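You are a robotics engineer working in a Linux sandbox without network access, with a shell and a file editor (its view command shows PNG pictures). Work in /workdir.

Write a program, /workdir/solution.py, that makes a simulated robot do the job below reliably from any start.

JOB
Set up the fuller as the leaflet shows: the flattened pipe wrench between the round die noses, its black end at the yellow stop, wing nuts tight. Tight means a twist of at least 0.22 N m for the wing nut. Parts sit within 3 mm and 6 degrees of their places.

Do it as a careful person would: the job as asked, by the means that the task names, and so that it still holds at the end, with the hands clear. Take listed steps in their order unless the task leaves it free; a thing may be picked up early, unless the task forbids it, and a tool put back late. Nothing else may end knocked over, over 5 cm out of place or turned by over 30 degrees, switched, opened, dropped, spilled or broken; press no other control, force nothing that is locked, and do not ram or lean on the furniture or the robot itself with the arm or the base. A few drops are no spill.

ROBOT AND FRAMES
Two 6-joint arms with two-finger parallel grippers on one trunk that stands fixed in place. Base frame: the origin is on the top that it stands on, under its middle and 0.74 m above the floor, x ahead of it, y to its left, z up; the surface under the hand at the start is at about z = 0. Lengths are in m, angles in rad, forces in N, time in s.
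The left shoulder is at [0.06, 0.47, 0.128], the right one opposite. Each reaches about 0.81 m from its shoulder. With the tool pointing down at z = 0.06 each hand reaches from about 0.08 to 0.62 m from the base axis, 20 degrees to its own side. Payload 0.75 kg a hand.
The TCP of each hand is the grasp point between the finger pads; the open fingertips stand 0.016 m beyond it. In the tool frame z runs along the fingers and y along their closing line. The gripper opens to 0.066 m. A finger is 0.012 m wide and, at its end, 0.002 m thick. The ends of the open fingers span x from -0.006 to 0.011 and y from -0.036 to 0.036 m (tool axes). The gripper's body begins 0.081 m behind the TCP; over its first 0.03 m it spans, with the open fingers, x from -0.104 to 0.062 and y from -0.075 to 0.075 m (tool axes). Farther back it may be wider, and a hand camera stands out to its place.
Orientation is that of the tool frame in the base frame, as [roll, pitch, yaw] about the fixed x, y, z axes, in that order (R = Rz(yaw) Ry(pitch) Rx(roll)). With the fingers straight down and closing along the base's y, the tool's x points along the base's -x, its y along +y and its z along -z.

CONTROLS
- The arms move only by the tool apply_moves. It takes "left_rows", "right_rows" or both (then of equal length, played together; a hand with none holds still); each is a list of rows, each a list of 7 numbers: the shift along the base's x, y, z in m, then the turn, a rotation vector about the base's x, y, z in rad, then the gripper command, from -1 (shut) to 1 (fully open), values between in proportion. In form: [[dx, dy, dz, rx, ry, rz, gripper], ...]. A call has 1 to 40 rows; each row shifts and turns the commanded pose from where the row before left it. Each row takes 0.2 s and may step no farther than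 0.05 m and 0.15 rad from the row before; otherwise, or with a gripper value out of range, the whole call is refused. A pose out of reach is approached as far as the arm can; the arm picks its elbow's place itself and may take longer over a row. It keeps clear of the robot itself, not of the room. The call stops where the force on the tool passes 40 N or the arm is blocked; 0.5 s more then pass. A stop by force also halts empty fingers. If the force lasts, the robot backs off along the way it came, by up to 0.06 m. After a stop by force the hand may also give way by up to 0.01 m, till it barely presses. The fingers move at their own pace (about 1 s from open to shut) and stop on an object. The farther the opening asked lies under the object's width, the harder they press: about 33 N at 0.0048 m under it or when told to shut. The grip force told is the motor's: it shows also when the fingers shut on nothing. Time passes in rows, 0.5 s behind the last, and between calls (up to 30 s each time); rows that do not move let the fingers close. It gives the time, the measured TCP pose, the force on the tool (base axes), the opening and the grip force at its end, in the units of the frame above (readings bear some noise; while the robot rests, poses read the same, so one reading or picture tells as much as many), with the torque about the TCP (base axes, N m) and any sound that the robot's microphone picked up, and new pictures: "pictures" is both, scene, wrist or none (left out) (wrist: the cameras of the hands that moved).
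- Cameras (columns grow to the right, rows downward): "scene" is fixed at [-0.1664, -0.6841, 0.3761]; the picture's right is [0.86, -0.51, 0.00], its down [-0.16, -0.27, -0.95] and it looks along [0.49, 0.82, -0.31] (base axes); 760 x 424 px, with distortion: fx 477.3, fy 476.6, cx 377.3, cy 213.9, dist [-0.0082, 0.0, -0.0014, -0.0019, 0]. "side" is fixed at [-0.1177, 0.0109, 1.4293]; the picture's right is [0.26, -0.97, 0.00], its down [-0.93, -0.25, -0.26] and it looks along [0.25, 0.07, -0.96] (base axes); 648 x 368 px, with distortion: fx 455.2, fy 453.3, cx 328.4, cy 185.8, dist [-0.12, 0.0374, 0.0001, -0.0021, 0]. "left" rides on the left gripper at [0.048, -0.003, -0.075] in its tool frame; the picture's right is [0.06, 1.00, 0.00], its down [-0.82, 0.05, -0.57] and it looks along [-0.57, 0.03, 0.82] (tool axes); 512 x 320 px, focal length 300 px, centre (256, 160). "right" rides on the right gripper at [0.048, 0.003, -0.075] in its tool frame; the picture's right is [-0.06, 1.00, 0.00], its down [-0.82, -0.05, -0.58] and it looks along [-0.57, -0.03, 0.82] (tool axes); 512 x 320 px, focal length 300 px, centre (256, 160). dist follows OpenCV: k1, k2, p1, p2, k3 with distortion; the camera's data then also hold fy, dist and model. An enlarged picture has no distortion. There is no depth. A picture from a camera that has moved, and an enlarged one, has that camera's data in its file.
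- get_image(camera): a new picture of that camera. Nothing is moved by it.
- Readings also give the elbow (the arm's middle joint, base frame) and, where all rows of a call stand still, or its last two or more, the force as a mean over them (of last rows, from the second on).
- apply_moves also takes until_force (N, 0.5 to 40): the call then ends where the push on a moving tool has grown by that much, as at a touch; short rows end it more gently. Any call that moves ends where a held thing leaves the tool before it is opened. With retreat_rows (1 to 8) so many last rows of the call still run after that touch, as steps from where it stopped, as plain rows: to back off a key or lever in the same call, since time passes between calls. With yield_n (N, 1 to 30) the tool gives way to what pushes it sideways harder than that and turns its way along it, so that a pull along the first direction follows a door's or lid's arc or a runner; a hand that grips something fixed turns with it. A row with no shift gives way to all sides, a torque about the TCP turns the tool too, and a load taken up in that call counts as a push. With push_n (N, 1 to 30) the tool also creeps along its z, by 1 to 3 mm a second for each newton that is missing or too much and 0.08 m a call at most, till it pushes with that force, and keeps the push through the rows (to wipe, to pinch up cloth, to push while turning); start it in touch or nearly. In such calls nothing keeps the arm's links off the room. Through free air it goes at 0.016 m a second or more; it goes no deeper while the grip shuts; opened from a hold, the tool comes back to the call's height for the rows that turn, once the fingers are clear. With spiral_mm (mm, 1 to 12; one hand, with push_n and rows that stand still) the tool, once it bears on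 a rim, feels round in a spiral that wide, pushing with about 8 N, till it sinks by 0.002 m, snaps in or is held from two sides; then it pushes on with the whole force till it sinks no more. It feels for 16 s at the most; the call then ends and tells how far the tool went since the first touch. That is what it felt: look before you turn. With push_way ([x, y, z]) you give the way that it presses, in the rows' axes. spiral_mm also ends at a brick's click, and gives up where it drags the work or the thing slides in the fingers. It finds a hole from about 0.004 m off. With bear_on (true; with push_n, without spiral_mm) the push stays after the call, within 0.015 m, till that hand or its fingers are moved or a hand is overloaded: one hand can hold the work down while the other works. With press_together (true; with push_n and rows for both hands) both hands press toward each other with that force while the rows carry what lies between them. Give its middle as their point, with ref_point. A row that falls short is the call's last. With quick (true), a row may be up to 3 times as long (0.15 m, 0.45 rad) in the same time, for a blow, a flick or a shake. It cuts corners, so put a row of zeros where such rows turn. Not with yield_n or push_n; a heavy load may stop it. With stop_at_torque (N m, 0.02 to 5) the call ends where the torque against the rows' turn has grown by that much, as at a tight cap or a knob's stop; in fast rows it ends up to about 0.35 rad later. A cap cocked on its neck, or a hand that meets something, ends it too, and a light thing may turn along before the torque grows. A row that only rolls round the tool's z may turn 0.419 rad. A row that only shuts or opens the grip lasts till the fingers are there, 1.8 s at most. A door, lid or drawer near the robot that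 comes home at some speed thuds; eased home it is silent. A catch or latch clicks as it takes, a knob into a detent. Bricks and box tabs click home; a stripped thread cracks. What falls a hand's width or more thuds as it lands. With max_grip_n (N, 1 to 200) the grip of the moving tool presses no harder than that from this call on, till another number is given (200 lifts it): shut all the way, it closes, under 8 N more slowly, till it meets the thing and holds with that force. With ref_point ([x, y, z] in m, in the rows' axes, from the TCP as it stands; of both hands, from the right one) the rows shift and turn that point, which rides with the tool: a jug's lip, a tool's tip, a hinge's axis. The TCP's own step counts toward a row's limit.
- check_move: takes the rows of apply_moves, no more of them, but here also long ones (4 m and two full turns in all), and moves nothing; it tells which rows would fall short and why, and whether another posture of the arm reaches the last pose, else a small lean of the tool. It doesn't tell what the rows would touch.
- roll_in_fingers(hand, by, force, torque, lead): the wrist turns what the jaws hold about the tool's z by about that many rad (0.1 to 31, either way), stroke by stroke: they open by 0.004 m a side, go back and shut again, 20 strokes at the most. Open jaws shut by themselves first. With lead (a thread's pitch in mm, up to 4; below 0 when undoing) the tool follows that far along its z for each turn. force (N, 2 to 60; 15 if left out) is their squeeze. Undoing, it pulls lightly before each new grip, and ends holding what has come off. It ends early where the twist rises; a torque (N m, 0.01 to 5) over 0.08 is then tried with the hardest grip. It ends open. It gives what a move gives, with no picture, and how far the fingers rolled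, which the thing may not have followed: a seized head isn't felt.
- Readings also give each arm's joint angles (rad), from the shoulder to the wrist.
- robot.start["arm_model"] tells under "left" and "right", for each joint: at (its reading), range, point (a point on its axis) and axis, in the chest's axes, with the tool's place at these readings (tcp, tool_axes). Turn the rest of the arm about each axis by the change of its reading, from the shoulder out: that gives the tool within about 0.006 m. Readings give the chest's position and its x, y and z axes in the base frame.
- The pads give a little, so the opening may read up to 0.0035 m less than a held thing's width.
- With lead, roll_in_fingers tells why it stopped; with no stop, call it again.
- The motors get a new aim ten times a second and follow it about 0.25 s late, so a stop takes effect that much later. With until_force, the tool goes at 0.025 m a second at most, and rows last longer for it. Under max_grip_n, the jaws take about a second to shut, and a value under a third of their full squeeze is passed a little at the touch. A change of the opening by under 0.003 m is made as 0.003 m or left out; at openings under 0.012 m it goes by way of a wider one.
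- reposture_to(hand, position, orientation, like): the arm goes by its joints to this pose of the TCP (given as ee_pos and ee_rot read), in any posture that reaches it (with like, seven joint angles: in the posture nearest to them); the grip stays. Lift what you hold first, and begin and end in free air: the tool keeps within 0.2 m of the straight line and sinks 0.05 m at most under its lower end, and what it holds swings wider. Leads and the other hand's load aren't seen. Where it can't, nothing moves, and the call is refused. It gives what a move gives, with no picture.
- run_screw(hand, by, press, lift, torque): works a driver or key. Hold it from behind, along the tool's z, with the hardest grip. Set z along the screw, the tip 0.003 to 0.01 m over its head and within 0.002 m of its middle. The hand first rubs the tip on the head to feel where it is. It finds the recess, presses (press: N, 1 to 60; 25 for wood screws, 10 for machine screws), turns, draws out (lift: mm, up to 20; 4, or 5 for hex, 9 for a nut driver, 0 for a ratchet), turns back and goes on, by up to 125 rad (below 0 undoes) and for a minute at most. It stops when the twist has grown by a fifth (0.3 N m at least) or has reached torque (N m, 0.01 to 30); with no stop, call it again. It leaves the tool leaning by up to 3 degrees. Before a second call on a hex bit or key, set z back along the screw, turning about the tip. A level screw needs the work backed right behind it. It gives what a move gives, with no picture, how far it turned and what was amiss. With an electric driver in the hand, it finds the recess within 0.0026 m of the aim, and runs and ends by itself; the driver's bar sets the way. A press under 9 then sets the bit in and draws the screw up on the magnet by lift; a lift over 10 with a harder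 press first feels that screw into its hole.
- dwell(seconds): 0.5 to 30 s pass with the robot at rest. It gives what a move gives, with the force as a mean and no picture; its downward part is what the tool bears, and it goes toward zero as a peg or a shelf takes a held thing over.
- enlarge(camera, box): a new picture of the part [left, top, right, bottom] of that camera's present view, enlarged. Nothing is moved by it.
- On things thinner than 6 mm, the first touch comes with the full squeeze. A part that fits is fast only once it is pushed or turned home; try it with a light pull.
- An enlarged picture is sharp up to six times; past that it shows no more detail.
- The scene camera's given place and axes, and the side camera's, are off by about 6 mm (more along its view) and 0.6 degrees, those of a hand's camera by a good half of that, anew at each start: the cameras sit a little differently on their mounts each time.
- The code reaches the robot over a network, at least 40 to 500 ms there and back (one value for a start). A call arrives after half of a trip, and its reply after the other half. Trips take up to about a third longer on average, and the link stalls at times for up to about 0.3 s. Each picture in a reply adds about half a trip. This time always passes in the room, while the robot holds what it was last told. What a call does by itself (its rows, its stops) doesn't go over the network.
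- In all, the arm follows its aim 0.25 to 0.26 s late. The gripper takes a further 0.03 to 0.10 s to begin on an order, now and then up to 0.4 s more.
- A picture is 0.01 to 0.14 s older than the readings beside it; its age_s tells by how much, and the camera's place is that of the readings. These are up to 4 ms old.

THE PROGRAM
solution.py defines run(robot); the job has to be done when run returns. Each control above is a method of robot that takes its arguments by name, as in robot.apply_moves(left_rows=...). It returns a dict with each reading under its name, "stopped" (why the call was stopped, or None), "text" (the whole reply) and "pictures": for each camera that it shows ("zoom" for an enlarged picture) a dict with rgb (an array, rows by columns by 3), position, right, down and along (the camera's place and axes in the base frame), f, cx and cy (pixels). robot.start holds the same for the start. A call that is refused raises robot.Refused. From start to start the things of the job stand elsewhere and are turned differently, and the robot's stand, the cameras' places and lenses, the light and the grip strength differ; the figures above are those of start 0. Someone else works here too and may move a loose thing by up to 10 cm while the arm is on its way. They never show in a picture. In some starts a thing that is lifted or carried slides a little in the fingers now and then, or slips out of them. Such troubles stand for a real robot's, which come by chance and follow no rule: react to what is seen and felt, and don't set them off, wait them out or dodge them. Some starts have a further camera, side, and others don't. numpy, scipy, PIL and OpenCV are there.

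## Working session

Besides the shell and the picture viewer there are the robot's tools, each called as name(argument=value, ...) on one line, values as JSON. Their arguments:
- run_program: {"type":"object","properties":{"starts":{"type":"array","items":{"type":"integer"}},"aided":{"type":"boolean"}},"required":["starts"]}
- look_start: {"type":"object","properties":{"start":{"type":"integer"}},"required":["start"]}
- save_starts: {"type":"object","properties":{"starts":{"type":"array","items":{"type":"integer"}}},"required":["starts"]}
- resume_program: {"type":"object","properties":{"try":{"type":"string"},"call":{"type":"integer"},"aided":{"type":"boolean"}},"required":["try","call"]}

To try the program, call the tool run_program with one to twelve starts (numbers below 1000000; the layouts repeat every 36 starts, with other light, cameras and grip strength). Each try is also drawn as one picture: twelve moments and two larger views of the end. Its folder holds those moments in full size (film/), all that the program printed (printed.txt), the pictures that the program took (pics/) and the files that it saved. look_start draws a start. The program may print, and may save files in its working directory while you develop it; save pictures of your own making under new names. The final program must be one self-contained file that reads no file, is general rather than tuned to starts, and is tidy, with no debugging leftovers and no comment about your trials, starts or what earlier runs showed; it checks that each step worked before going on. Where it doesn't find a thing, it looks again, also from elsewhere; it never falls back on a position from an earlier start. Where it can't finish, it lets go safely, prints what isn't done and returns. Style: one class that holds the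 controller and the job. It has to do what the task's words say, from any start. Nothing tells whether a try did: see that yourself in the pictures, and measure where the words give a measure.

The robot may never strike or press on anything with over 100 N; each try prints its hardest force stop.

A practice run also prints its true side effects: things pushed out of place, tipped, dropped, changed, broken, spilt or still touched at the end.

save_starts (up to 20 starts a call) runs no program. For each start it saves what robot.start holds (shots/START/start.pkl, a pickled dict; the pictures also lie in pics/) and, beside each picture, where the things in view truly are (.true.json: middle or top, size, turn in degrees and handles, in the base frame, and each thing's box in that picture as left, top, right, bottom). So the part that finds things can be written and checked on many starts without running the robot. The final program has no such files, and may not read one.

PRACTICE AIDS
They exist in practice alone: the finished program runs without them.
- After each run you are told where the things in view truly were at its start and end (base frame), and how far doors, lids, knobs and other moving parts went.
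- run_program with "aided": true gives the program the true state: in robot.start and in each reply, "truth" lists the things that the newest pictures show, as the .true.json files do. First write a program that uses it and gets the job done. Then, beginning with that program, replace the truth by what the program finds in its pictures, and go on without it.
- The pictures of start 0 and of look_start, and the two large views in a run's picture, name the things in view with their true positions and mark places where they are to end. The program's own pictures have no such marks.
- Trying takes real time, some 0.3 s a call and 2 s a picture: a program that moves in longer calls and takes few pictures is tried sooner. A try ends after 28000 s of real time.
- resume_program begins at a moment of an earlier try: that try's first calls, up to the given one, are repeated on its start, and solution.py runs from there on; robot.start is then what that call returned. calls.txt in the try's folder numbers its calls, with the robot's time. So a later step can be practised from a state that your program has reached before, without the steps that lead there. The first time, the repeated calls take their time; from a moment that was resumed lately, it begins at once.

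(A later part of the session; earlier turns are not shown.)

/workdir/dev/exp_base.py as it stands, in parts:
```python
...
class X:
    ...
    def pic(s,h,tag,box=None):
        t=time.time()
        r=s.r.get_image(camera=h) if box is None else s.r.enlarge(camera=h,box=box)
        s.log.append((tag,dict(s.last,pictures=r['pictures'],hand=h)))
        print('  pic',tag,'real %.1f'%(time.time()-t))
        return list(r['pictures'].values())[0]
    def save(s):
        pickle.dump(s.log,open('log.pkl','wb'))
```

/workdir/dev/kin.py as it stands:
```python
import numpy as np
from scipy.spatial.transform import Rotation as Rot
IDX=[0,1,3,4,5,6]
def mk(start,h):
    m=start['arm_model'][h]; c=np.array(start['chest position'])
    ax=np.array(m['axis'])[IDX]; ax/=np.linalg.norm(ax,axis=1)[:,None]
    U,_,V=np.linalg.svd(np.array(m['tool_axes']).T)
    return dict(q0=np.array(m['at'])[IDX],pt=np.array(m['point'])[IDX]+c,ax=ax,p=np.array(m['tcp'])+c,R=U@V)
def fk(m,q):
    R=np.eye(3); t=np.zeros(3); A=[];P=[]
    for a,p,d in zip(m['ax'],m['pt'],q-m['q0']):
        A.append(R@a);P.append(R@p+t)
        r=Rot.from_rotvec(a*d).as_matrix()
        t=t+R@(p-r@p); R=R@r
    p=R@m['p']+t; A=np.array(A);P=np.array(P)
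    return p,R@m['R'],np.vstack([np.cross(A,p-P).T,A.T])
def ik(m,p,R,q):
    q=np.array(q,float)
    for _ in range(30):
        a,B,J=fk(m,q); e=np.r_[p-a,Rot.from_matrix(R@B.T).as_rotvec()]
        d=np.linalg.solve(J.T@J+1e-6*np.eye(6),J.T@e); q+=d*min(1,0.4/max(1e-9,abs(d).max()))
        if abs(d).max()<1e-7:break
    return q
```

```bash
cd /workdir; ls runs; cat runs/005*/printed.txt | grep -v "^left\|^chest" | cut -c1-170
```

```text
003_start3
004_start3
005_start3
005_start39
repost   t 1.8 qc [1088.3  409.9 1193.5    0.7 1538.8 1087.5] qc-q [  1.9  -4.3 -20.1  -2.2   1.   10.8] tau [ 0.41  0.96  2.73  0.14  1.84 -0.09]
t: 1.8
right_ee_pos: [0.2786, -0.0537, 0.162]
right_ee_rot: [-3.122, -0.013, -3.133]
right_ft_force: [-4.7, -7.5, -2.5]
right_moment: [-0.07, 0.05, 0.09]
right_width: 0.066
right_grip_force: 0.2
right_joint angles: [1.087, 0.414, 0.0, 1.215, 0.002, 1.538, 1.079]
right_elbow: [0.141, -0.3149, 0.379]
dwell    t 3.6 qc [1088.3  409.9 1193.5    0.7 1538.8 1087.5] qc-q [  1.3  -5.8 -18.   -0.5   1.3   8. ] tau [-0.    0.74  2.72 -0.1   1.92 -0.15]
dwell    t 5.3 qc [1088.3  409.9 1193.5    0.7 1538.8 1087.5] qc-q [  0.8  -5.8 -17.7  -0.5   1.    7.5] tau [-0.12  0.66  2.45 -0.09  1.74 -0.09]
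dwell    t 7.1 qc [1088.3  409.9 1193.5    0.7 1538.8 1087.5] qc-q [  1.2  -5.3 -18.5  -1.4   3.1   7. ] tau [-0.03  0.52  2.17 -0.05  1.58 -0.08]
dwell    t 8.8 qc [1088.3  409.9 1193.5    0.7 1538.8 1087.5] qc-q [  1.2  -6.1 -16.8  -1.4   2.2   7. ] tau [ 0.01  0.34  1.95 -0.05  1.48 -0.11]
still    t 10.2 qc [1088.3  409.9 1193.5    0.7 1538.8 1087.5] qc-q [  1.1  -6.5 -16.3  -1.4   2.    6.9] tau [-0.19  0.51  1.98 -0.13  1.46 -0.1 ]
still    t 11.5 qc [1088.3  409.9 1193.5    0.7 1538.8 1087.5] qc-q [  1.2  -7.  -15.8  -1.4   2.    6.9] tau [-0.04  0.25  1.73 -0.07  1.34 -0.09]
still    t 12.9 qc [1088.3  409.9 1193.5    0.7 1538.8 1087.5] qc-q [  1.1  -7.3 -15.2  -1.4   1.9   6.8] tau [ 0.07  0.21  1.65 -0.01  1.32 -0.09]
still    t 14.2 qc [1088.3  409.9 1193.5    0.7 1538.8 1087.5] qc-q [  1.2  -7.9 -14.7  -1.4   1.9   6.9] tau [ 0.13  0.29  1.47  0.04  1.1  -0.08]
j0 +0.030 t 15.4 qc [1118.3  409.9 1193.5    0.7 1538.8 1087.5] qc-q [  2.3  -9.3 -13.4   1.7   0.3   3.9] tau [-0.19  0.09  1.36 -0.19  1.12 -0.06]
j0 +0.000 t 16.3 qc [1118.3  409.9 1193.5    0.7 1538.8 1087.5] qc-q [  2.4  -9.  -13.9   1.2   3.6   4. ] tau [ 0.01  0.02  0.89 -0.08  0.81 -0.05]
j0 +0.000 t 17.3 qc [1118.3  409.9 1193.5    0.7 1538.8 1087.5] qc-q [  2.2  -8.9 -15.7   1.2   5.3   3.8] tau [ 0.01 -0.01  0.92 -0.12  0.82 -0.09]
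j0 -0.005 t 18.2 qc [1113.3  409.9 1193.5    0.7 1538.8 1087.5] qc-q [ -2.8  -8.9 -15.7   1.2   5.3   3.8] tau [ 0.21 -0.13  0.68  0.04  0.62 -0.01]
j0 -0.005 t 19.2 qc [1108.3  409.9 1193.5    0.7 1538.8 1087.5] qc-q [ -6.1  -9.6 -13.4  -1.   -0.9   3.6] tau [ 0.09  0.73  2.75 -0.11  1.87 -0.1 ]
j0 -0.005 t 20.1 qc [1103.3  409.9 1193.5    0.7 1538.8 1087.5] qc-q [ -5.5 -10.4 -12.7  -1.9  -1.2   4.4] tau [0.21 0.71 1.93 0.13 1.26 0.01]
j0 -0.005 t 21.2 qc [1098.3  409.9 1193.5    0.7 1538.8 1087.5] qc-q [ -6.3  -9.  -14.4   0.8  -4.    1.4] tau [ 0.35  0.61  2.46  0.04  1.68 -0.09]
j0 -0.005 t 22.2 qc [1093.3  409.9 1193.5    0.7 1538.8 1087.5] qc-q [ -5.5  -9.6 -13.4  -1.    1.3   3.3] tau [ 0.29 -0.42 -0.09  0.11  0.2   0.09]
j0 -0.005 t 23.2 qc [1088.3  409.9 1193.5    0.7 1538.8 1087.5] qc-q [ -5.3  -9.6 -12.3  -1.   -1.9   2.5] tau [-0.09  0.25  1.49  0.04  1.16  0.01]
j0 -0.030 t 24.1 qc [1058.3  409.9 1193.5    0.7 1538.8 1087.5] qc-q [ -2.7  -9.5 -12.6  -0.1  -3.5   2.9] tau [-0.14  0.71  2.71 -0.12  1.83  0.01]
j0 +0.030 t 25.1 qc [1088.3  409.9 1193.5    0.7 1538.8 1087.5] qc-q [  1.4 -10.7 -10.9   1.7  -0.8   3. ] tau [-0.36 -0.18  0.62 -0.16  0.66 -0.07]
j1 +0.030 t 26.0 qc [1088.3  439.9 1193.5    0.7 1538.8 1087.5] qc-q [  0.7  -8.3 -11.4   1.7   1.4   0.6] tau [ 0.13  0.49  2.07 -0.05  1.43 -0.02]
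j1 +0.000 t 27.0 qc [1088.3  439.9 1193.5    0.7 1538.8 1087.5] qc-q [  0.6  -8.6 -11.2   1.6   1.5   0.5] tau [-0.3   0.33  1.82 -0.24  1.35 -0.04]
j1 +0.000 t 28.0 qc [1088.3  439.9 1193.5    0.7 1538.8 1087.5] qc-q [  0.6  -8.6 -11.2   1.6   1.5   0.5] tau [-0.04  0.03  1.49 -0.09  1.2   0.  ]
j1 -0.005 t 29.0 qc [1088.3  434.9 1193.5    0.7 1538.8 1087.5] qc-q [  0.6 -14.5  -9.9   1.3  -2.5   0.4] tau [ 0.08  0.47  1.69 -0.05  1.21 -0.03]
j1 -0.005 t 30.0 qc [1088.3  429.9 1193.5    0.7 1538.8 1087.5] qc-q [  0.8 -17.9 -12.1  -0.5  -2.8   0.8] tau [-0.3   1.21  2.37 -0.18  1.3   0.  ]
j1 -0.005 t 30.9 qc [1088.3  424.9 1193.5    0.7 1538.8 1087.5] qc-q [  0.3 -23.7 -10.4   0.8  -1.9   1.3] tau [ 0.42  0.93  1.44  0.16  0.66 -0.03]
j1 -0.005 t 31.9 qc [1088.3  419.9 1193.5    0.7 1538.8 1087.5] qc-q [  0.5 -28.5 -10.1  -0.   -2.9   1.7] tau [-0.07  0.71  0.45 -0.05 -0.03 -0.02]
j1 -0.005 t 32.8 qc [1088.3  414.9 1193.5    0.7 1538.8 1087.5] qc-q [  1.  -34.3  -7.5  -0.   -2.5   3.1] tau [-0.12  1.04 -0.43  0.01 -0.99 -0.03]
j1 -0.005 t 33.8 qc [1088.3  409.9 1193.5    0.7 1538.8 1087.5] qc-q [  1.  -35.2  -7.3   0.8  -4.1   3. ] tau [ 0.4   1.06 -0.8   0.22 -1.19 -0.02]
j1 -0.030 t 34.7 qc [1088.3  379.9 1193.5    0.7 1538.8 1087.5] qc-q [  0.7 -30.2  -6.4  -0.1   2.5   2.3] tau [ 0.15 -0.12 -2.73  0.05 -2.18 -0.  ]
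j1 +0.030 t 35.7 qc [1088.3  409.9 1193.5    0.7 1538.8 1087.5] qc-q [ 0.6 -8.8 -9.2  0.7 -2.6  2.3] tau [-0.17  0.2   2.15 -0.11  1.66 -0.06]
j2 +0.030 t 36.6 qc [1088.3  409.9 1223.5    0.7 1538.8 1087.5] qc-q [  0.3 -13.3  -6.7   0.8   3.4   2.3] tau [ 0.1  -1.18 -1.97  0.04 -0.98 -0.03]
j2 +0.000 t 37.6 qc [1088.3  409.9 1223.5    0.7 1538.8 1087.5] qc-q [  0.2 -14.6  -6.4  -0.    1.7   2.3] tau [ 0.06 -0.85 -1.57  0.03 -0.8  -0.06]
j2 +0.000 t 38.5 qc [1088.3  409.9 1223.5    0.7 1538.8 1087.5] qc-q [  0.3 -14.3  -7.2  -0.    2.2   2.4] tau [-0.13 -0.81 -1.61 -0.09 -0.86 -0.06]
j2 -0.005 t 39.5 qc [1088.3  409.9 1218.5    0.7 1538.8 1087.5] qc-q [  0.5 -12.8 -14.7   0.    1.    2.6] tau [ 0.24  0.41  1.47  0.1   0.95 -0.04]
j2 -0.005 t 40.6 qc [1088.3  409.9 1213.5    0.7 1538.8 1087.5] qc-q [  0.8 -14.2  -6.3  -0.9  -7.    2.9] tau [-0.09  0.04  1.06 -0.13  0.91 -0.05]
j2 -0.005 t 41.5 qc [1088.3  409.9 1208.5    0.7 1538.8 1087.5] qc-q [  0.1 -14.9 -10.1  -0.6  -3.9   2.1] tau [-0.11  0.45  1.72 -0.1   1.17  0.04]
j2 -0.005 t 42.5 qc [1088.3  409.9 1203.5    0.7 1538.8 1087.5] qc-q [  0.3 -13.  -13.8  -1.3   4.9   2.2] tau [ 0.05  0.22  0.24 -0.02  0.15  0.03]
j2 -0.005 t 43.4 qc [1088.3  409.9 1198.5    0.7 1538.8 1087.5] qc-q [  0.4 -14.9 -11.4  -1.3  -2.8   2.3] tau [0.31 1.11 2.65 0.07 1.62 0.  ]
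j2 -0.005 t 44.4 qc [1088.3  409.9 1193.5    0.7 1538.8 1087.5] qc-q [  0.  -15.  -11.   -0.1   0.5   1.8] tau [0.3  0.18 0.27 0.11 0.17 0.03]
j2 -0.030 t 45.3 qc [1088.3  409.9 1163.5    0.7 1538.8 1087.5] qc-q [  0.1 -14.1 -14.6   0.3  -1.8   1.7] tau [ 0.02  0.64  2.3   0.06  1.56 -0.03]
j2 +0.030 t 46.3 qc [1088.3  409.9 1193.5    0.7 1538.8 1087.5] qc-q [  0.7 -14.6  -0.3   0.1  -0.4   2.3] tau [-0.31 -0.85 -1.31 -0.19 -0.63 -0.04]
j3 +0.030 t 47.2 qc [1088.3  409.9 1193.5   30.7 1538.8 1087.5] qc-q [  0.  -14.4  -1.5   5.6  -4.3   0.5] tau [-0.22 -0.01  0.48 -0.19  0.33 -0.06]
j3 +0.000 t 48.2 qc [1088.3  409.9 1193.5   30.7 1538.8 1087.5] qc-q [  0.3 -14.3  -2.1   3.4  -3.9   2. ] tau [-0.17 -0.26  0.19 -0.17  0.25  0.  ]
j3 +0.000 t 49.1 qc [1088.3  409.9 1193.5   30.7 1538.8 1087.5] qc-q [  0.1 -15.   -1.3   3.8  -4.9   1.8] tau [ 0.02 -0.38  0.11 -0.09  0.25 -0.05]
j3 -0.005 t 50.1 qc [1088.3  409.9 1193.5   25.7 1538.8 1087.5] qc-q [ -0.1 -14.8  -1.9  -1.2  -4.5   1.6] tau [ 0.32 -0.27  0.01  0.07  0.11  0.02]
j3 -0.005 t 51.0 qc [1088.3  409.9 1193.5   20.7 1538.8 1087.5] qc-q [  0.7 -15.6  -1.1  -5.2  -6.4   2.3] tau [-0.32 -0.55 -0.2  -0.04  0.09  0.04]
j3 -0.005 t 52.0 qc [1088.3  409.9 1193.5   15.7 1538.8 1087.5] qc-q [  0.1 -14.6 -10.4  -5.8   4.4   1.8] tau [ 0.02 -0.08 -0.92  0.08 -0.73  0.02]
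j3 -0.005 t 52.9 qc [1088.3  409.9 1193.5   10.7 1538.8 1087.5] qc-q [ -0.2 -15.7  -9.1  -5.4   2.5   0.1] tau [ 0.28 -0.53 -1.77  0.21 -1.16  0.01]
j3 -0.005 t 53.9 qc [1088.3  409.9 1193.5    5.7 1538.8 1087.5] qc-q [  0.2 -14.3 -11.2  -7.3   3.7   1.3] tau [ 0.12 -0.47 -1.62  0.17 -1.07  0.04]
j3 -0.005 t 54.8 qc [1088.3  409.9 1193.5    0.7 1538.8 1087.5] qc-q [  0.3 -14.8 -10.7  -0.6   0.8   2. ] tau [-0.47  0.16  0.59 -0.15  0.37 -0.06]
j3 -0.030 t 55.9 qc [1088.3  409.9 1193.5  -29.3 1538.8 1087.5] qc-q [  0.9 -14.4 -10.5 -10.3  -3.8   1.6] tau [0.31 1.11 2.14 0.23 1.19 0.01]
j3 +0.030 t 56.8 qc [1088.3  409.9 1193.5    0.7 1538.8 1087.5] qc-q [  0.3 -14.8 -10.3   5.2   4.6   1.7] tau [-0.22 -0.22 -0.92 -0.21 -0.68 -0.04]
j4 +0.030 t 57.8 qc [1088.3  409.9 1193.5    0.7 1568.8 1087.5] qc-q [  0.4 -15.3  -9.5  -0.4  -0.4   2.6] tau [-0.22  0.31  0.39 -0.04  0.11 -0.02]
j4 +0.000 t 58.7 qc [1088.3  409.9 1193.5    0.7 1568.8 1087.5] qc-q [  0.5 -14.9 -10.   -0.4  -0.2   2.7] tau [-0.09  0.36  0.34  0.03  0.06 -0.01]
j4 +0.000 t 59.7 qc [1088.3  409.9 1193.5    0.7 1568.8 1087.5] qc-q [  0.5 -14.9  -9.7  -0.4  -0.5   2.7] tau [-0.25  0.19  0.15 -0.04 -0.02 -0.  ]
j4 -0.005 t 60.7 qc [1088.3  409.9 1193.5    0.7 1563.8 1087.5] qc-q [  0.2 -15.1  -9.5  -0.4  -5.6   2.4] tau [-0.12  0.34  1.47 -0.12  1.11  0.02]
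j4 -0.005 t 61.6 qc [1088.3  409.9 1193.5    0.7 1558.8 1087.5] qc-q [  0.  -14.9 -10.   -0.1   0.1   2. ] tau [ 0.16  0.03  0.06  0.01  0.09 -0.01]
j4 -0.005 t 62.6 qc [1088.3  409.9 1193.5    0.7 1553.8 1087.5] qc-q [  0.  -14.9 -10.   -0.1  -4.9   2. ] tau [-0.14  0.72  1.97 -0.09  1.23  0.02]
j4 -0.005 t 63.5 qc [1088.3  409.9 1193.5    0.7 1548.8 1087.5] qc-q [  0.3 -16.5  -6.7  -0.3  -2.8   2.1] tau [ 0.43 -0.03 -0.04  0.18  0.02 -0.01]
j4 -0.005 t 64.5 qc [1088.3  409.9 1193.5    0.7 1543.8 1087.5] qc-q [  0.5 -16.6  -6.4  -0.3  -7.9   2.3] tau [0.12 0.4  2.03 0.04 1.45 0.02]
j4 -0.005 t 65.4 qc [1088.3  409.9 1193.5    0.7 1538.8 1087.5] qc-q [  0.9 -15.2  -8.   -1.   -0.6   2.6] tau [-0.52 -0.51 -0.19 -0.28  0.16 -0.01]
j4 -0.030 t 66.4 qc [1088.3  409.9 1193.5    0.7 1508.8 1087.5] qc-q [  0.4 -14.7  -9.8   0.1  -1.5   2. ] tau [ 0.01 -0.36 -0.59  0.04 -0.26 -0.04]
j4 +0.030 t 67.3 qc [1088.3  409.9 1193.5    0.7 1538.8 1087.5] qc-q [ -0.5 -15.3  -9.    0.7   1.4   1.1] tau [-0.07 -0.19  0.06 -0.02  0.1   0.02]
j5 +0.030 t 68.3 qc [1088.3  409.9 1193.5    0.7 1538.8 1117.5] qc-q [  0.1 -15.3  -9.9  -1.9   4.5  12.7] tau [ 0.06 -1.23 -1.74 -0.1  -0.77 -0.09]
j5 +0.000 t 69.2 qc [1088.3  409.9 1193.5    0.7 1538.8 1117.5] qc-q [  0.1 -15.3 -10.2  -1.9   4.9  12.7] tau [ 0.08 -0.69 -1.31 -0.03 -0.69 -0.08]
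j5 +0.000 t 70.2 qc [1088.3  409.9 1193.5    0.7 1538.8 1117.5] qc-q [  0.2 -15.  -10.7  -1.9   5.1  12.8] tau [ 0.08 -0.29 -1.09 -0.11 -0.72 -0.12]
j5 -0.005 t 71.1 qc [1088.3  409.9 1193.5    0.7 1538.8 1112.5] qc-q [ -0.4 -15.4 -10.5  -0.6   4.7   7.2] tau [ 0.4  -0.53 -0.59  0.08 -0.24 -0.09]
j5 -0.005 t 72.1 qc [1088.3  409.9 1193.5    0.7 1538.8 1107.5] qc-q [ -0.4 -15.7  -9.9  -0.2   3.6   0.1] tau [-0.07 -0.21 -0.59 -0.17 -0.43 -0.13]
j5 -0.005 t 73.0 qc [1088.3  409.9 1193.5    0.7 1538.8 1102.5] qc-q [  0.5 -14.4 -12.2  -0.2  -4.3  -3.9] tau [ 0.41  0.89  2.39  0.21  1.47 -0.02]
j5 -0.005 t 74.0 qc [1088.3  409.9 1193.5    0.7 1538.8 1097.5] qc-q [  0.9 -15.2 -10.6  -1.8  -6.1  -4.4] tau [0.1  0.87 2.46 0.01 1.53 0.1 ]
j5 -0.005 t 74.9 qc [1088.3  409.9 1193.5    0.7 1538.8 1092.5] qc-q [  0.8 -15.5  -9.7  -1.8  -6.6  -9.5] tau [-0.27  1.32  2.44 -0.12  1.3   0.1 ]
j5 -0.005 t 75.9 qc [1088.3  409.9 1193.5    0.7 1538.8 1087.5] qc-q [  0.5 -15.7  -9.2  -1.8  -7.  -11.8] tau [ 0.09  0.72  2.12 -0.    1.33  0.1 ]
j5 -0.030 t 76.8 qc [1088.3  409.9 1193.5    0.7 1538.8 1057.5] qc-q [  0.7 -15.   -9.8  -2.5  -5.8  -6.4] tau [0.32 0.83 1.85 0.12 1.03 0.11]
j5 +0.030 t 77.8 qc [1088.3  409.9 1193.5    0.7 1538.8 1087.5] qc-q [  1.  -15.2  -8.9  -4.1  -6.1  15. ] tau [ 0.2   0.59  1.23 -0.01  0.78 -0.1 ]
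repost   t 1.6 qc [1088.   410.6 1193.     0.8 1538.4 1087.2] qc-q [  3.5  -3.3 -23.7  -0.8   3.2   9.2] tau [ 0.11  0.63  2.73 -0.    1.99 -0.13]
t: 1.6
right_ee_pos: [0.2793, -0.0545, 0.1614]
right_ee_rot: [-3.121, -0.012, -3.136]
right_ft_force: [-4.5, -8.6, -1.9]
right_moment: [-0.05, 0.04, 0.13]
right_width: 0.0661
right_grip_force: 0.0
right_joint angles: [1.086, 0.414, 0.0, 1.215, 0.002, 1.536, 1.079]
right_elbow: [0.142, -0.315, 0.379]
dwell    t 3.3 qc [1088.   410.6 1193.     0.8 1538.4 1087.2] qc-q [  2.7  -6.8 -18.   -0.5   2.4   8.4] tau [-0.11  0.69  2.72 -0.11  1.94 -0.13]
dwell    t 4.9 qc [1088.   410.6 1193.     0.8 1538.4 1087.2] qc-q [  2.7  -7.7 -16.4  -0.5   1.6   6.4] tau [-0.17  0.44  2.34 -0.14  1.76 -0.09]
dwell    t 6.5 qc [1088.   410.6 1193.     0.8 1538.4 1087.2] qc-q [  2.5  -6.6 -17.7  -0.6   4.1   6.2] tau [-0.1   0.57  2.29 -0.12  1.65 -0.09]
dwell    t 8.2 qc [1088.   410.6 1193.     0.8 1538.4 1087.2] qc-q [  2.7  -6.8 -18.   -0.6   4.6   6.4] tau [-0.03  0.5   2.06 -0.07  1.49 -0.09]
still    t 9.6 qc [1088.   410.6 1193.     0.8 1538.4 1087.2] qc-q [  2.6  -7.2 -17.5  -0.6   4.4   6.3] tau [-0.11  0.43  1.89 -0.15  1.39 -0.11]
still    t 10.8 qc [1088.   410.6 1193.     0.8 1538.4 1087.2] qc-q [  2.5  -7.5 -16.9  -0.6   4.2   6.2] tau [-0.05  0.31  1.74 -0.09  1.32 -0.1 ]
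still    t 12.1 qc [1088.   410.6 1193.     0.8 1538.4 1087.2] qc-q [  2.4  -7.9 -16.4  -0.6   4.    6.1] tau [-0.03  0.34  1.68 -0.08  1.27 -0.11]
still    t 13.3 qc [1088.   410.6 1193.     0.8 1538.4 1087.2] qc-q [  2.3  -8.2 -15.8  -0.6   3.8   6. ] tau [ 0.03  0.27  1.55 -0.03  1.18 -0.07]
j0 +0.030 t 14.1 qc [1118.   410.6 1193.     0.8 1538.4 1087.2] qc-q [  4.3  -8.7 -14.1  -1.4  -0.1   6.1] tau [ 0.78  0.33  2.03  0.21  1.48 -0.06]
j0 +0.000 t 14.9 qc [1118.   410.6 1193.     0.8 1538.4 1087.2] qc-q [  4.2  -9.  -13.3  -1.4  -0.7   6. ] tau [-0.1   0.58  2.21 -0.1   1.51 -0.08]
j0 +0.000 t 15.8 qc [1118.   410.6 1193.     0.8 1538.4 1087.2] qc-q [  4.1  -9.3 -12.7  -1.4  -0.9   5.9] tau [-0.06  0.55  2.01 -0.12  1.33 -0.05]
j0 -0.005 t 16.6 qc [1113.   410.6 1193.     0.8 1538.4 1087.2] qc-q [ -1.   -8.8 -13.   -1.4  -1.2   5.8] tau [-0.27  0.52  2.61 -0.19  1.88 -0.03]
j0 -0.005 t 17.4 qc [1108.   410.6 1193.     0.8 1538.4 1087.2] qc-q [ -5.1  -8.7 -13.7  -2.4   5.7   6.7] tau [ 0.28 -0.03  0.34  0.07  0.35 -0.08]
j0 -0.005 t 18.3 qc [1103.   410.6 1193.     0.8 1538.4 1087.2] qc-q [ -7.5 -12.  -10.9   0.4  -1.4   3.2] tau [ 0.08  0.96  3.03  0.07  1.99 -0.08]
j0 -0.005 t 19.1 qc [1098.   410.6 1193.     0.8 1538.4 1087.2] qc-q [ -8.3 -12.8  -9.2   0.8  -3.1   2.4] tau [ 0.18  1.13  2.41  0.12  1.4  -0.06]
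j0 -0.005 t 20.2 qc [1093.   410.6 1193.     0.8 1538.4 1087.2] qc-q [ -7.2 -12.3  -9.9   2.    3.4   2.4] tau [-0.03 -0.24 -0.67 -0.07 -0.42 -0.07]
j0 -0.005 t 21.1 qc [1088.   410.6 1193.     0.8 1538.4 1087.2] qc-q [ -4.4 -11.8 -10.8   0.3   0.6   3.3] tau [ 0.32  0.53  1.87  0.01  1.25 -0.07]
j0 -0.030 t 22.0 qc [1058.   410.6 1193.     0.8 1538.4 1087.2] qc-q [ -5.7 -11.4 -11.3   1.2   3.5   3.7] tau [ 0.12 -0.5  -0.18  0.01  0.17 -0.06]
j0 +0.030 t 22.8 qc [1088.   410.6 1193.     0.8 1538.4 1087.2] qc-q [  6.6 -13.1  -7.1  -2.3  -5.4   3.3] tau [ 0.1   1.22  2.9  -0.06  1.74 -0.1 ]
j1 +0.030 t 23.6 qc [1088.   440.6 1193.     0.8 1538.4 1087.2] qc-q [  5.6 -10.   -8.7  -2.2  -2.9   2.7] tau [ 0.04  0.65  2.65 -0.04  1.85 -0.04]
j1 +0.000 t 24.5 qc [1088.   440.6 1193.     0.8 1538.4 1087.2] qc-q [  4.9 -12.1  -7.1  -0.8  -5.    1.9] tau [-0.13  0.7   2.77 -0.13  1.93 -0.07]
j1 +0.000 t 25.3 qc [1088.   440.6 1193.     0.8 1538.4 1087.2] qc-q [  4.8 -12.4  -6.6  -0.9  -5.2   1.8] tau [-0.07  0.82  2.65 -0.05  1.75 -0.05]
j1 -0.005 t 26.2 qc [1088.   435.6 1193.     0.8 1538.4 1087.2] qc-q [  4.9 -17.6  -6.2  -1.8  -3.6   2. ] tau [-0.31  0.39  0.57 -0.18  0.33 -0.06]
j1 -0.005 t 27.1 qc [1088.   430.6 1193.     0.8 1538.4 1087.2] qc-q [  4.7 -21.9  -7.1  -1.8  -3.5   1.8] tau [-0.22  0.27 -0.05 -0.03 -0.14 -0.07]
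j1 -0.005 t 27.9 qc [1088.   425.6 1193.     0.8 1538.4 1087.2] qc-q [  4.4 -27.9  -5.2  -0.9  -6.2   1.4] tau [-0.56  1.2   1.09 -0.24  0.25 -0.11]
j1 -0.005 t 28.7 qc [1088.   420.6 1193.     0.8 1538.4 1087.2] qc-q [  4.3 -31.4  -6.4   1.7  -0.6   1.1] tau [-0.42  0.81 -0.63 -0.15 -0.9  -0.12]
j1 -0.005 t 29.6 qc [1088.   415.6 1193.     0.8 1538.4 1087.2] qc-q [  3.3 -36.5  -4.    2.6  -4.7   0. ] tau [-0.    0.86 -1.16  0.06 -1.51 -0.07]
j1 -0.005 t 30.4 qc [1088.   410.6 1193.     0.8 1538.4 1087.2] qc-q [  3.8 -32.6  -5.    1.1  -3.2   0.5] tau [-0.21  0.76 -1.37 -0.14 -1.63 -0.07]
j1 -0.030 t 31.3 qc [1088.   380.6 1193.     0.8 1538.4 1087.2] qc-q [  3.2 -31.7  -4.4  -1.4  -2.1  -0.3] tau [ 0.29 -0.13 -2.52  0.13 -2.04 -0.06]
j1 +0.030 t 32.1 qc [1088.   410.6 1193.     0.8 1538.4 1087.2] qc-q [ 3.3 -5.7 -6.  -1.3 -0.9 -0.2] tau [ 0.25 -0.45  0.17  0.15  0.44 -0.1 ]
j2 +0.030 t 32.9 qc [1088.   410.6 1223.     0.8 1538.4 1087.2] qc-q [  3.3 -11.6   7.6  -0.8  -5.4   0.1] tau [-0.57 -0.8  -0.52 -0.18 -0.04 -0.06]
j2 +0.000 t 33.8 qc [1088.   410.6 1223.     0.8 1538.4 1087.2] qc-q [  2.9 -12.2   7.1   0.1  -6.1  -0.3] tau [-0.19 -1.21 -0.93 -0.04 -0.17 -0.07]
j2 +0.000 t 34.6 qc [1088.   410.6 1223.     0.8 1538.4 1087.2] qc-q [  3.2 -13.    7.9  -1.6  -7.1   0.1] tau [ 0.   -1.16 -0.8   0.1  -0.12 -0.03]
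j2 -0.005 t 35.4 qc [1088.   410.6 1218.     0.8 1538.4 1087.2] qc-q [  2.3 -13.    2.6  -0.4  -5.   -1. ] tau [ 0.13 -1.08 -0.89 -0.03 -0.12 -0.04]
j2 -0.005 t 36.3 qc [1088.   410.6 1213.     0.8 1538.4 1087.2] qc-q [  3.1 -12.7  -5.3  -3.4  -5.2   0.1] tau [-0.4   0.26  1.49 -0.25  1.04 -0.01]
j2 -0.005 t 37.1 qc [1088.   410.6 1208.     0.8 1538.4 1087.2] qc-q [  2.8 -12.8 -10.2  -2.6  -2.3  -0.3] tau [ 0.18  0.16  1.21  0.1   0.96 -0.04]
j2 -0.005 t 38.0 qc [1088.   410.6 1203.     0.8 1538.4 1087.2] qc-q [  3.1 -13.3 -11.2  -3.   -5.    0. ] tau [-0.22  0.68  2.49 -0.15  1.66 -0.05]
j2 -0.005 t 38.8 qc [1088.   410.6 1198.     0.8 1538.4 1087.2] qc-q [  2.7 -13.7 -14.3  -1.4   1.2  -0.6] tau [-0.42  0.21  1.21 -0.15  0.94 -0.05]
j2 -0.005 t 39.6 qc [1088.   410.6 1193.     0.8 1538.4 1087.2] qc-q [  2.9 -12.7 -17.1  -2.3  -0.2  -0.4] tau [-0.18  1.12  2.36 -0.02  1.29 -0.06]
j2 -0.030 t 40.5 qc [1088.   410.6 1163.     0.8 1538.4 1087.2] qc-q [  2.6 -12.2 -18.7  -1.5  -0.6  -1. ] tau [-0.11  1.16  2.69 -0.09  1.65 -0.06]
j2 +0.030 t 41.3 qc [1088.   410.6 1193.     0.8 1538.4 1087.2] qc-q [  2.2 -14.3  -0.5  -1.3  -0.1  -1.3] tau [-0.3  -1.06 -1.43 -0.16 -0.7  -0.09]
j3 +0.030 t 42.1 qc [1088.   410.6 1193.    30.8 1538.4 1087.2] qc-q [  3.1 -13.6  -6.4   3.3   2.    0.8] tau [-0.08 -0.65 -1.44 -0.09 -0.82 -0.07]
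j3 +0.000 t 43.0 qc [1088.   410.6 1193.    30.8 1538.4 1087.2] qc-q [  2.5 -13.4  -7.2  -2.1   2.1  -0.7] tau [-0.05 -0.91 -1.55 -0.06 -0.82 -0.02]
j3 +0.000 t 43.8 qc [1088.   410.6 1193.    30.8 1538.4 1087.2] qc-q [  2.6 -13.1  -8.   -2.1   2.6  -0.5] tau [ 0.01 -0.77 -1.44 -0.05 -0.79 -0.03]
j3 -0.005 t 44.6 qc [1088.   410.6 1193.    25.8 1538.4 1087.2] qc-q [  2.4 -13.8  -7.   -3.9  -3.9  -1.8] tau [ 0.28  0.4   1.67  0.14  1.13 -0.08]
j3 -0.005 t 45.5 qc [1088.   410.6 1193.    20.8 1538.4 1087.2] qc-q [  2.7 -13.6  -6.7  -3.5   0.6   0.2] tau [-0.24 -0.63 -0.74 -0.04 -0.23 -0.07]
j3 -0.005 t 46.3 qc [1088.   410.6 1193.    15.8 1538.4 1087.2] qc-q [  2.  -12.6  -8.4  -6.8   2.1  -0.5] tau [-0.11 -0.54 -0.37  0.01 -0.04  0.03]
j3 -0.005 t 47.1 qc [1088.   410.6 1193.    10.8 1538.4 1087.2] qc-q [  2.4 -13.   -8.4  -6.8  -2.7  -0.3] tau [ 0.12  0.32  1.05  0.12  0.75 -0.02]
j3 -0.005 t 48.0 qc [1088.   410.6 1193.     5.8 1538.4 1087.2] qc-q [  1.5 -13.   -8.3  -7.8   0.4  -1.4] tau [-0.29 -0.02  0.44 -0.02  0.38  0.02]
j3 -0.005 t 48.8 qc [1088.   410.6 1193.     0.8 1538.4 1087.2] qc-q [  2.5 -14.4  -6.3  -7.9   1.2  -0.6] tau [-0.11 -0.37 -0.61 -0.03 -0.32 -0.02]
j3 -0.030 t 49.6 qc [1088.   410.6 1193.   -29.2 1538.4 1087.2] qc-q [  2.6 -14.2  -7.3  -2.4  -0.9  -0.4] tau [-0.2   0.31  0.54 -0.06  0.34 -0.1 ]
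j3 +0.030 t 50.5 qc [1088.   410.6 1193.     0.8 1538.4 1087.2] qc-q [  2.2 -12.9  -9.7   1.6   0.2  -1.3] tau [0.34 0.31 0.79 0.09 0.45 0.01]
j4 +0.030 t 51.3 qc [1088.   410.6 1193.     0.8 1568.4 1087.2] qc-q [  1.9 -14.2  -7.   -1.1   1.4  -1.2] tau [ 0.02  0.01  0.51 -0.03  0.39 -0.04]
j4 +0.000 t 52.1 qc [1088.   410.6 1193.     0.8 1568.4 1087.2] qc-q [  2.  -14.7  -6.3  -1.5  -2.3  -1. ] tau [-0.08 -0.01  0.59 -0.05  0.44 -0.08]
j4 +0.000 t 53.0 qc [1088.   410.6 1193.     0.8 1568.4 1087.2] qc-q [  2.  -14.7  -6.3  -1.5  -2.3  -1. ] tau [-0.    0.05  0.68 -0.02  0.51 -0.04]
j4 -0.005 t 53.8 qc [1088.   410.6 1193.     0.8 1563.4 1087.2] qc-q [  1.7 -14.1  -7.5  -1.1  -1.   -1.4] tau [ 0.1  -0.7  -0.62  0.02 -0.13 -0.05]
j4 -0.005 t 54.6 qc [1088.   410.6 1193.     0.8 1558.4 1087.2] qc-q [  1.8 -14.6  -6.6  -1.6  -5.4  -1.3] tau [ 0.04  0.17  0.92 -0.03  0.75 -0.01]
j4 -0.005 t 55.5 qc [1088.   410.6 1193.     0.8 1553.4 1087.2] qc-q [  1.8 -14.6  -6.6  -1.6 -10.4  -1.3] tau [ 0.07  0.52  2.05  0.02  1.43 -0.03]
j4 -0.005 t 56.3 qc [1088.   410.6 1193.     0.8 1548.4 1087.2] qc-q [  1.9 -14.3  -7.9  -0.8  -7.3  -1.4] tau [0.   0.26 0.9  0.03 0.64 0.03]
j4 -0.005 t 57.1 qc [1088.   410.6 1193.     0.8 1543.4 1087.2] qc-q [  1.9 -15.7  -5.1  -1.   -2.5  -1.4] tau [ 0.32 -0.68 -1.55  0.23 -0.9  -0.02]
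j4 -0.005 t 58.0 qc [1088.   410.6 1193.     0.8 1538.4 1087.2] qc-q [  1.6 -14.5  -7.9  -0.2  -3.2  -1.9] tau [-0.19  0.01  1.03 -0.05  0.81 -0.06]
j4 -0.030 t 58.8 qc [1088.   410.6 1193.     0.8 1508.4 1087.2] qc-q [  2.4 -14.8  -7.5  -1.7  -4.5  -1.1] tau [ 0.21 -0.66 -0.07  0.09  0.33 -0.01]
j4 +0.030 t 59.7 qc [1088.   410.6 1193.     0.8 1538.4 1087.2] qc-q [  1.6 -14.5  -7.5  -0.8   4.   -1.9] tau [-0.25  0.08  0.38 -0.16  0.23 -0.06]
j5 +0.030 t 60.5 qc [1088.   410.6 1193.     0.8 1538.4 1117.2] qc-q [  2.1 -16.5  -4.3  -2.9  -2.5   9.8] tau [ 0.11 -0.28 -0.45 -0.07 -0.31 -0.14]
j5 +0.000 t 61.4 qc [1088.   410.6 1193.     0.8 1538.4 1117.2] qc-q [  1.9 -16.4  -4.9  -3.   -2.1   7.6] tau [-0.1  -0.22 -0.46 -0.16 -0.32 -0.15]
j5 +0.000 t 62.2 qc [1088.   410.6 1193.     0.8 1538.4 1117.2] qc-q [  1.9 -16.4  -4.9  -3.   -2.1   7.6] tau [-0.03 -0.22 -0.39 -0.11 -0.28 -0.1 ]
j5 -0.005 t 63.0 qc [1088.   410.6 1193.     0.8 1538.4 1112.2] qc-q [  1.9 -16.4  -4.9  -3.   -2.1   2.6] tau [ 0.02  0.23 -0.19 -0.13 -0.32 -0.11]
j5 -0.005 t 63.9 qc [1088.   410.6 1193.     0.8 1538.4 1107.2] qc-q [  2.1 -15.1  -7.2  -4.3  -4.9  -2.1] tau [0.47 0.06 1.07 0.13 0.81 0.02]
j5 -0.005 t 64.7 qc [1088.   410.6 1193.     0.8 1538.4 1102.2] qc-q [  1.7 -15.3  -6.9  -3.3  -2.4  -3.6] tau [0.   0.06 0.13 0.05 0.16 0.1 ]
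j5 -0.005 t 65.5 qc [1088.   410.6 1193.     0.8 1538.4 1097.2] qc-q [  1.7 -15.3  -6.9  -3.3  -2.4  -8.6] tau [ 0.2  -0.31  0.16  0.12  0.31  0.08]
j5 -0.005 t 66.4 qc [1088.   410.6 1193.     0.8 1538.4 1092.2] qc-q [  1.9 -16.1  -6.   -4.4   0.   -3.4] tau [-0.23 -0.48 -0.37 -0.02 -0.    0.17]
j5 -0.005 t 67.2 qc [1088.   410.6 1193.     0.8 1538.4 1087.2] qc-q [  1.2 -15.9  -6.6  -2.7   1.4  -9.1] tau [ 0.02 -0.26 -0.91  0.07 -0.58  0.09]
j5 -0.030 t 68.0 qc [1088.   410.6 1193.     0.8 1538.4 1057.2] qc-q [  1.8 -14.6  -8.1  -2.2  -2.2  -5.4] tau [-0.08  0.14  0.59  0.07  0.47  0.17]
j5 +0.030 t 68.9 qc [1088.   410.6 1193.     0.8 1538.4 1087.2] qc-q [  1.6 -15.6  -7.1  -2.6  -2.1   8.5] tau [-0.26 -0.01  0.68 -0.27  0.54 -0.11]
```

```bash
cd /workdir; cat > dev/e3.py <<'E'
def run(robot):
    x=X(robot)
    def proj(p,P):
        R=np.array([p['right'],p['down'],p['along']]); Y=(np.array(P)-p['position'])@R.T
        K=np.array([[p['f'],0,p['cx']],[0,p.get('fy',p['f']),p['cy']],[0,0,1]])
        return cv2.projectPoints(Y.reshape(1,1,3),np.zeros(3),np.zeros(3),K,np.array(p.get('dist',np.zeros(5)),float))[0].ravel(),Y[2]
    T={}
    for t in robot.start['truth']:
        T.setdefault(t['name'],[]).append(t)
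    x.log[0]=('start',robot.start)
    items=[(n,t['centre'],max(t['size'])) for n,l in T.items() for t in l if n not in('leaflet','chain','work gloves')]
    d=np.array(T['short round-nosed die'][0]['centre'])
    b=np.array([d[0]+0.04,d[1]+0.275,0.03])
    items+= [('base',b+[-0.03,0,0],0.22),('studl',b+[0,0.075,0.02],0.1),('studr',b+[0,-0.075,0.02],0.1),('pocket',b,0.08),('front',b+[-0.1,0,0],0.08),('rack',d+[0.035,-0.04,0],0.16)]
    for cam in('side','scene'):
        p=robot.start['pictures'][cam]; H,W=p['rgb'].shape[:2]
        for n,c,s in items:
            uv,z=proj(p,c); r=max(H/12,0.6*s*p['f']/z); w=r*W/H
            box=[uv[0]-w,uv[1]-r,uv[0]+w,uv[1]+r]
            if box[0]<0 or box[1]<0 or box[2]>W or box[3]>H: continue
            x.pic(cam,cam+' '+n,[int(v) for v in box])
    x.save()
E
cat dev/exp_base.py dev/kin.py dev/e3.py | sed "s/print('  pic'.*//" > solution.py
```

```text
(no output)
```

run_program(starts=[5,25,26,29], aided=true)

```text
start 5: the program ran to its end; ended at 4 s after 34 calls; force stops 0; side effects: none; picture: runs/006_start5/film.png
truly, at the start (base frame, m): short round-nosed die middle [0.25, -0.3, 0.021], turned -90.0 degrees; stock rest middle [0.063, 0.22, 0.023], turned 165.0 degrees; flattened pipe wrench middle [0.196, 0.333, 0.008], turned 81.0 degrees; die guide middle [0.424, 0.205, 0.013], turned 134.0 degrees; long round-nosed die middle [0.32, -0.38, 0.036], turned -90.0 degrees; spacer sleeve middle [0.367, -0.216, 0.027], turned -119.0 degrees; spacer sleeve middle [0.231, -0.102, 0.027], turned 106.0 degrees; wing nut middle [0.141, -0.284, 0.012], turned -125.0 degrees; wing nut middle [0.153, -0.352, 0.012], turned -139.0 degrees; short flat die middle [0.25, -0.38, 0.021], turned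 -90.0 degrees; long flat die middle [0.32, -0.3, 0.036], turned -90.0 degrees; work gloves middle [0.611, 0.467, 0.013], turned -90.0 degrees; chain middle [0.61, -0.545, 0.025], turned -90.0 degrees
truly, at the end (base frame, m): short round-nosed die middle [0.25, -0.3, 0.021], turned -90.0 degrees; stock rest middle [0.063, 0.22, 0.023], turned 165.0 degrees; flattened pipe wrench middle [0.196, 0.333, 0.008], turned 81.0 degrees; die guide middle [0.424, 0.205, 0.013], turned 134.0 degrees; long round-nosed die middle [0.32, -0.38, 0.036], turned -90.0 degrees; spacer sleeve middle [0.367, -0.216, 0.027], turned -119.0 degrees; spacer sleeve middle [0.231, -0.102, 0.027], turned 106.0 degrees; wing nut middle [0.141, -0.284, 0.012], turned -125.0 degrees; wing nut middle [0.153, -0.352, 0.012], turned -139.0 degrees; short flat die middle [0.25, -0.38, 0.021], turned -90.0 degrees; long flat die middle [0.32, -0.3, 0.036], turned -90.0 degrees; work gloves middle [0.611, 0.467, 0.013], turned -90.0 degrees; chain middle [0.61, -0.545, 0.025], turned -90.0 degrees

start 25: the program ran to its end; ended at 8 s after 32 calls; force stops 0; side effects: none; picture: runs/006_start25/film.png
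truly, at the start (base frame, m): short round-nosed die middle [0.3, -0.25, 0.021], turned -90.0 degrees; stock rest middle [0.232, 0.118, 0.023], turned 178.0 degrees; flattened pipe wrench middle [0.15, 0.256, 0.008], turned 29.0 degrees; die guide middle [0.362, 0.427, 0.013], turned -128.0 degrees; long round-nosed die middle [0.37, -0.33, 0.036], turned -90.0 degrees; spacer sleeve middle [0.19, 0.0, 0.027], turned 20.0 degrees; spacer sleeve middle [0.245, -0.119, 0.027], turned -8.0 degrees; wing nut middle [0.09, -0.198, 0.012], turned -107.0 degrees; wing nut middle [0.139, -0.308, 0.012], turned 47.0 degrees; short flat die middle [0.3, -0.33, 0.021], turned -90.0 degrees; long flat die middle [0.37, -0.25, 0.036], turned -90.0 degrees; work gloves middle [0.661, 0.517, 0.013], turned -90.0 degrees; chain middle [0.66, -0.495, 0.025], turned -90.0 degrees
truly, at the end (base frame, m): short round-nosed die middle [0.3, -0.25, 0.021], turned -90.0 degrees; stock rest middle [0.232, 0.118, 0.023], turned 178.0 degrees; flattened pipe wrench middle [0.15, 0.256, 0.008], turned 29.0 degrees; die guide middle [0.362, 0.427, 0.013], turned -128.0 degrees; long round-nosed die middle [0.37, -0.33, 0.036], turned -90.0 degrees; spacer sleeve middle [0.19, 0.0, 0.027], turned 20.0 degrees; spacer sleeve middle [0.245, -0.119, 0.027], turned -8.0 degrees; wing nut middle [0.09, -0.198, 0.012], turned -107.0 degrees; wing nut middle [0.139, -0.308, 0.012], turned 47.0 degrees; short flat die middle [0.3, -0.33, 0.021], turned -90.0 degrees; long flat die middle [0.37, -0.25, 0.036], turned -90.0 degrees; work gloves middle [0.661, 0.517, 0.013], turned -90.0 degrees; chain middle [0.66, -0.495, 0.025], turned -90.0 degrees

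start 26: the program ran to its end; ended at 16 s after 34 calls; force stops 0; side effects: none; picture: runs/006_start26/film.png
truly, at the start (base frame, m): short round-nosed die middle [0.3, -0.25, 0.021], turned -90.0 degrees; stock rest middle [0.283, 0.297, 0.023], turned 87.0 degrees; flattened pipe wrench middle [0.285, 0.414, 0.008], turned 64.0 degrees; die guide middle [0.383, 0.231, 0.013], turned 126.0 degrees; long round-nosed die middle [0.37, -0.33, 0.036], turned -90.0 degrees; spacer sleeve middle [0.351, -0.169, 0.027], turned 12.0 degrees; spacer sleeve middle [0.117, -0.332, 0.027], turned -21.0 degrees; wing nut middle [0.264, -0.124, 0.012], turned 139.0 degrees; wing nut middle [0.112, -0.268, 0.012], turned -75.0 degrees; short flat die middle [0.3, -0.33, 0.021], turned -90.0 degrees; long flat die middle [0.37, -0.25, 0.036], turned -90.0 degrees; work gloves middle [0.661, 0.517, 0.013], turned -90.0 degrees
truly, at the end (base frame, m): short round-nosed die middle [0.3, -0.25, 0.021], turned -90.0 degrees; stock rest middle [0.283, 0.297, 0.023], turned 87.0 degrees; flattened pipe wrench middle [0.285, 0.414, 0.008], turned 64.0 degrees; die guide middle [0.383, 0.231, 0.013], turned 126.0 degrees; long round-nosed die middle [0.37, -0.33, 0.036], turned -90.0 degrees; spacer sleeve middle [0.351, -0.169, 0.027], turned 12.0 degrees; spacer sleeve middle [0.117, -0.332, 0.027], turned -21.0 degrees; wing nut middle [0.264, -0.124, 0.012], turned 139.0 degrees; wing nut middle [0.112, -0.268, 0.012], turned -75.0 degrees; short flat die middle [0.3, -0.33, 0.021], turned -90.0 degrees; long flat die middle [0.37, -0.25, 0.036], turned -90.0 degrees; work gloves middle [0.661, 0.517, 0.013], turned -90.0 degrees

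start 29: the program ran to its end; ended at 22 s after 33 calls; force stops 0; side effects: none; picture: runs/006_start29/film.png
truly, at the start (base frame, m): short round-nosed die middle [0.3, -0.25, 0.021], turned -90.0 degrees; stock rest middle [0.408, 0.203, 0.023], turned -7.0 degrees; flattened pipe wrench middle [0.227, 0.334, 0.008], turned 130.0 degrees; die guide middle [0.138, 0.094, 0.013], turned -97.0 degrees; long round-nosed die middle [0.37, -0.33, 0.036], turned -90.0 degrees; spacer sleeve middle [0.216, 0.185, 0.027], turned 96.0 degrees; spacer sleeve middle [0.174, -0.199, 0.027], turned -75.0 degrees; wing nut middle [0.122, -0.185, 0.012], turned 58.0 degrees; wing nut middle [0.136, -0.298, 0.012], turned -69.0 degrees; long flat die middle [0.37, -0.25, 0.036], turned -90.0 degrees; short flat die middle [0.3, -0.33, 0.021], turned -90.0 degrees; leaflet middle [0.577, -0.088, 0.133], turned -88.0 degrees
truly, at the end (base frame, m): short round-nosed die middle [0.3, -0.25, 0.021], turned -90.0 degrees; stock rest middle [0.408, 0.203, 0.023], turned -7.0 degrees; flattened pipe wrench middle [0.227, 0.334, 0.008], turned 130.0 degrees; die guide middle [0.138, 0.094, 0.013], turned -97.0 degrees; long round-nosed die middle [0.37, -0.33, 0.036], turned -90.0 degrees; spacer sleeve middle [0.216, 0.185, 0.027], turned 96.0 degrees; spacer sleeve middle [0.174, -0.199, 0.027], turned -75.0 degrees; wing nut middle [0.122, -0.185, 0.012], turned 58.0 degrees; wing nut middle [0.136, -0.298, 0.012], turned -69.0 degrees; long flat die middle [0.37, -0.25, 0.036], turned -90.0 degrees; short flat die middle [0.3, -0.33, 0.021], turned -90.0 degrees; leaflet middle [0.577, -0.088, 0.133], turned -88.0 degrees
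```

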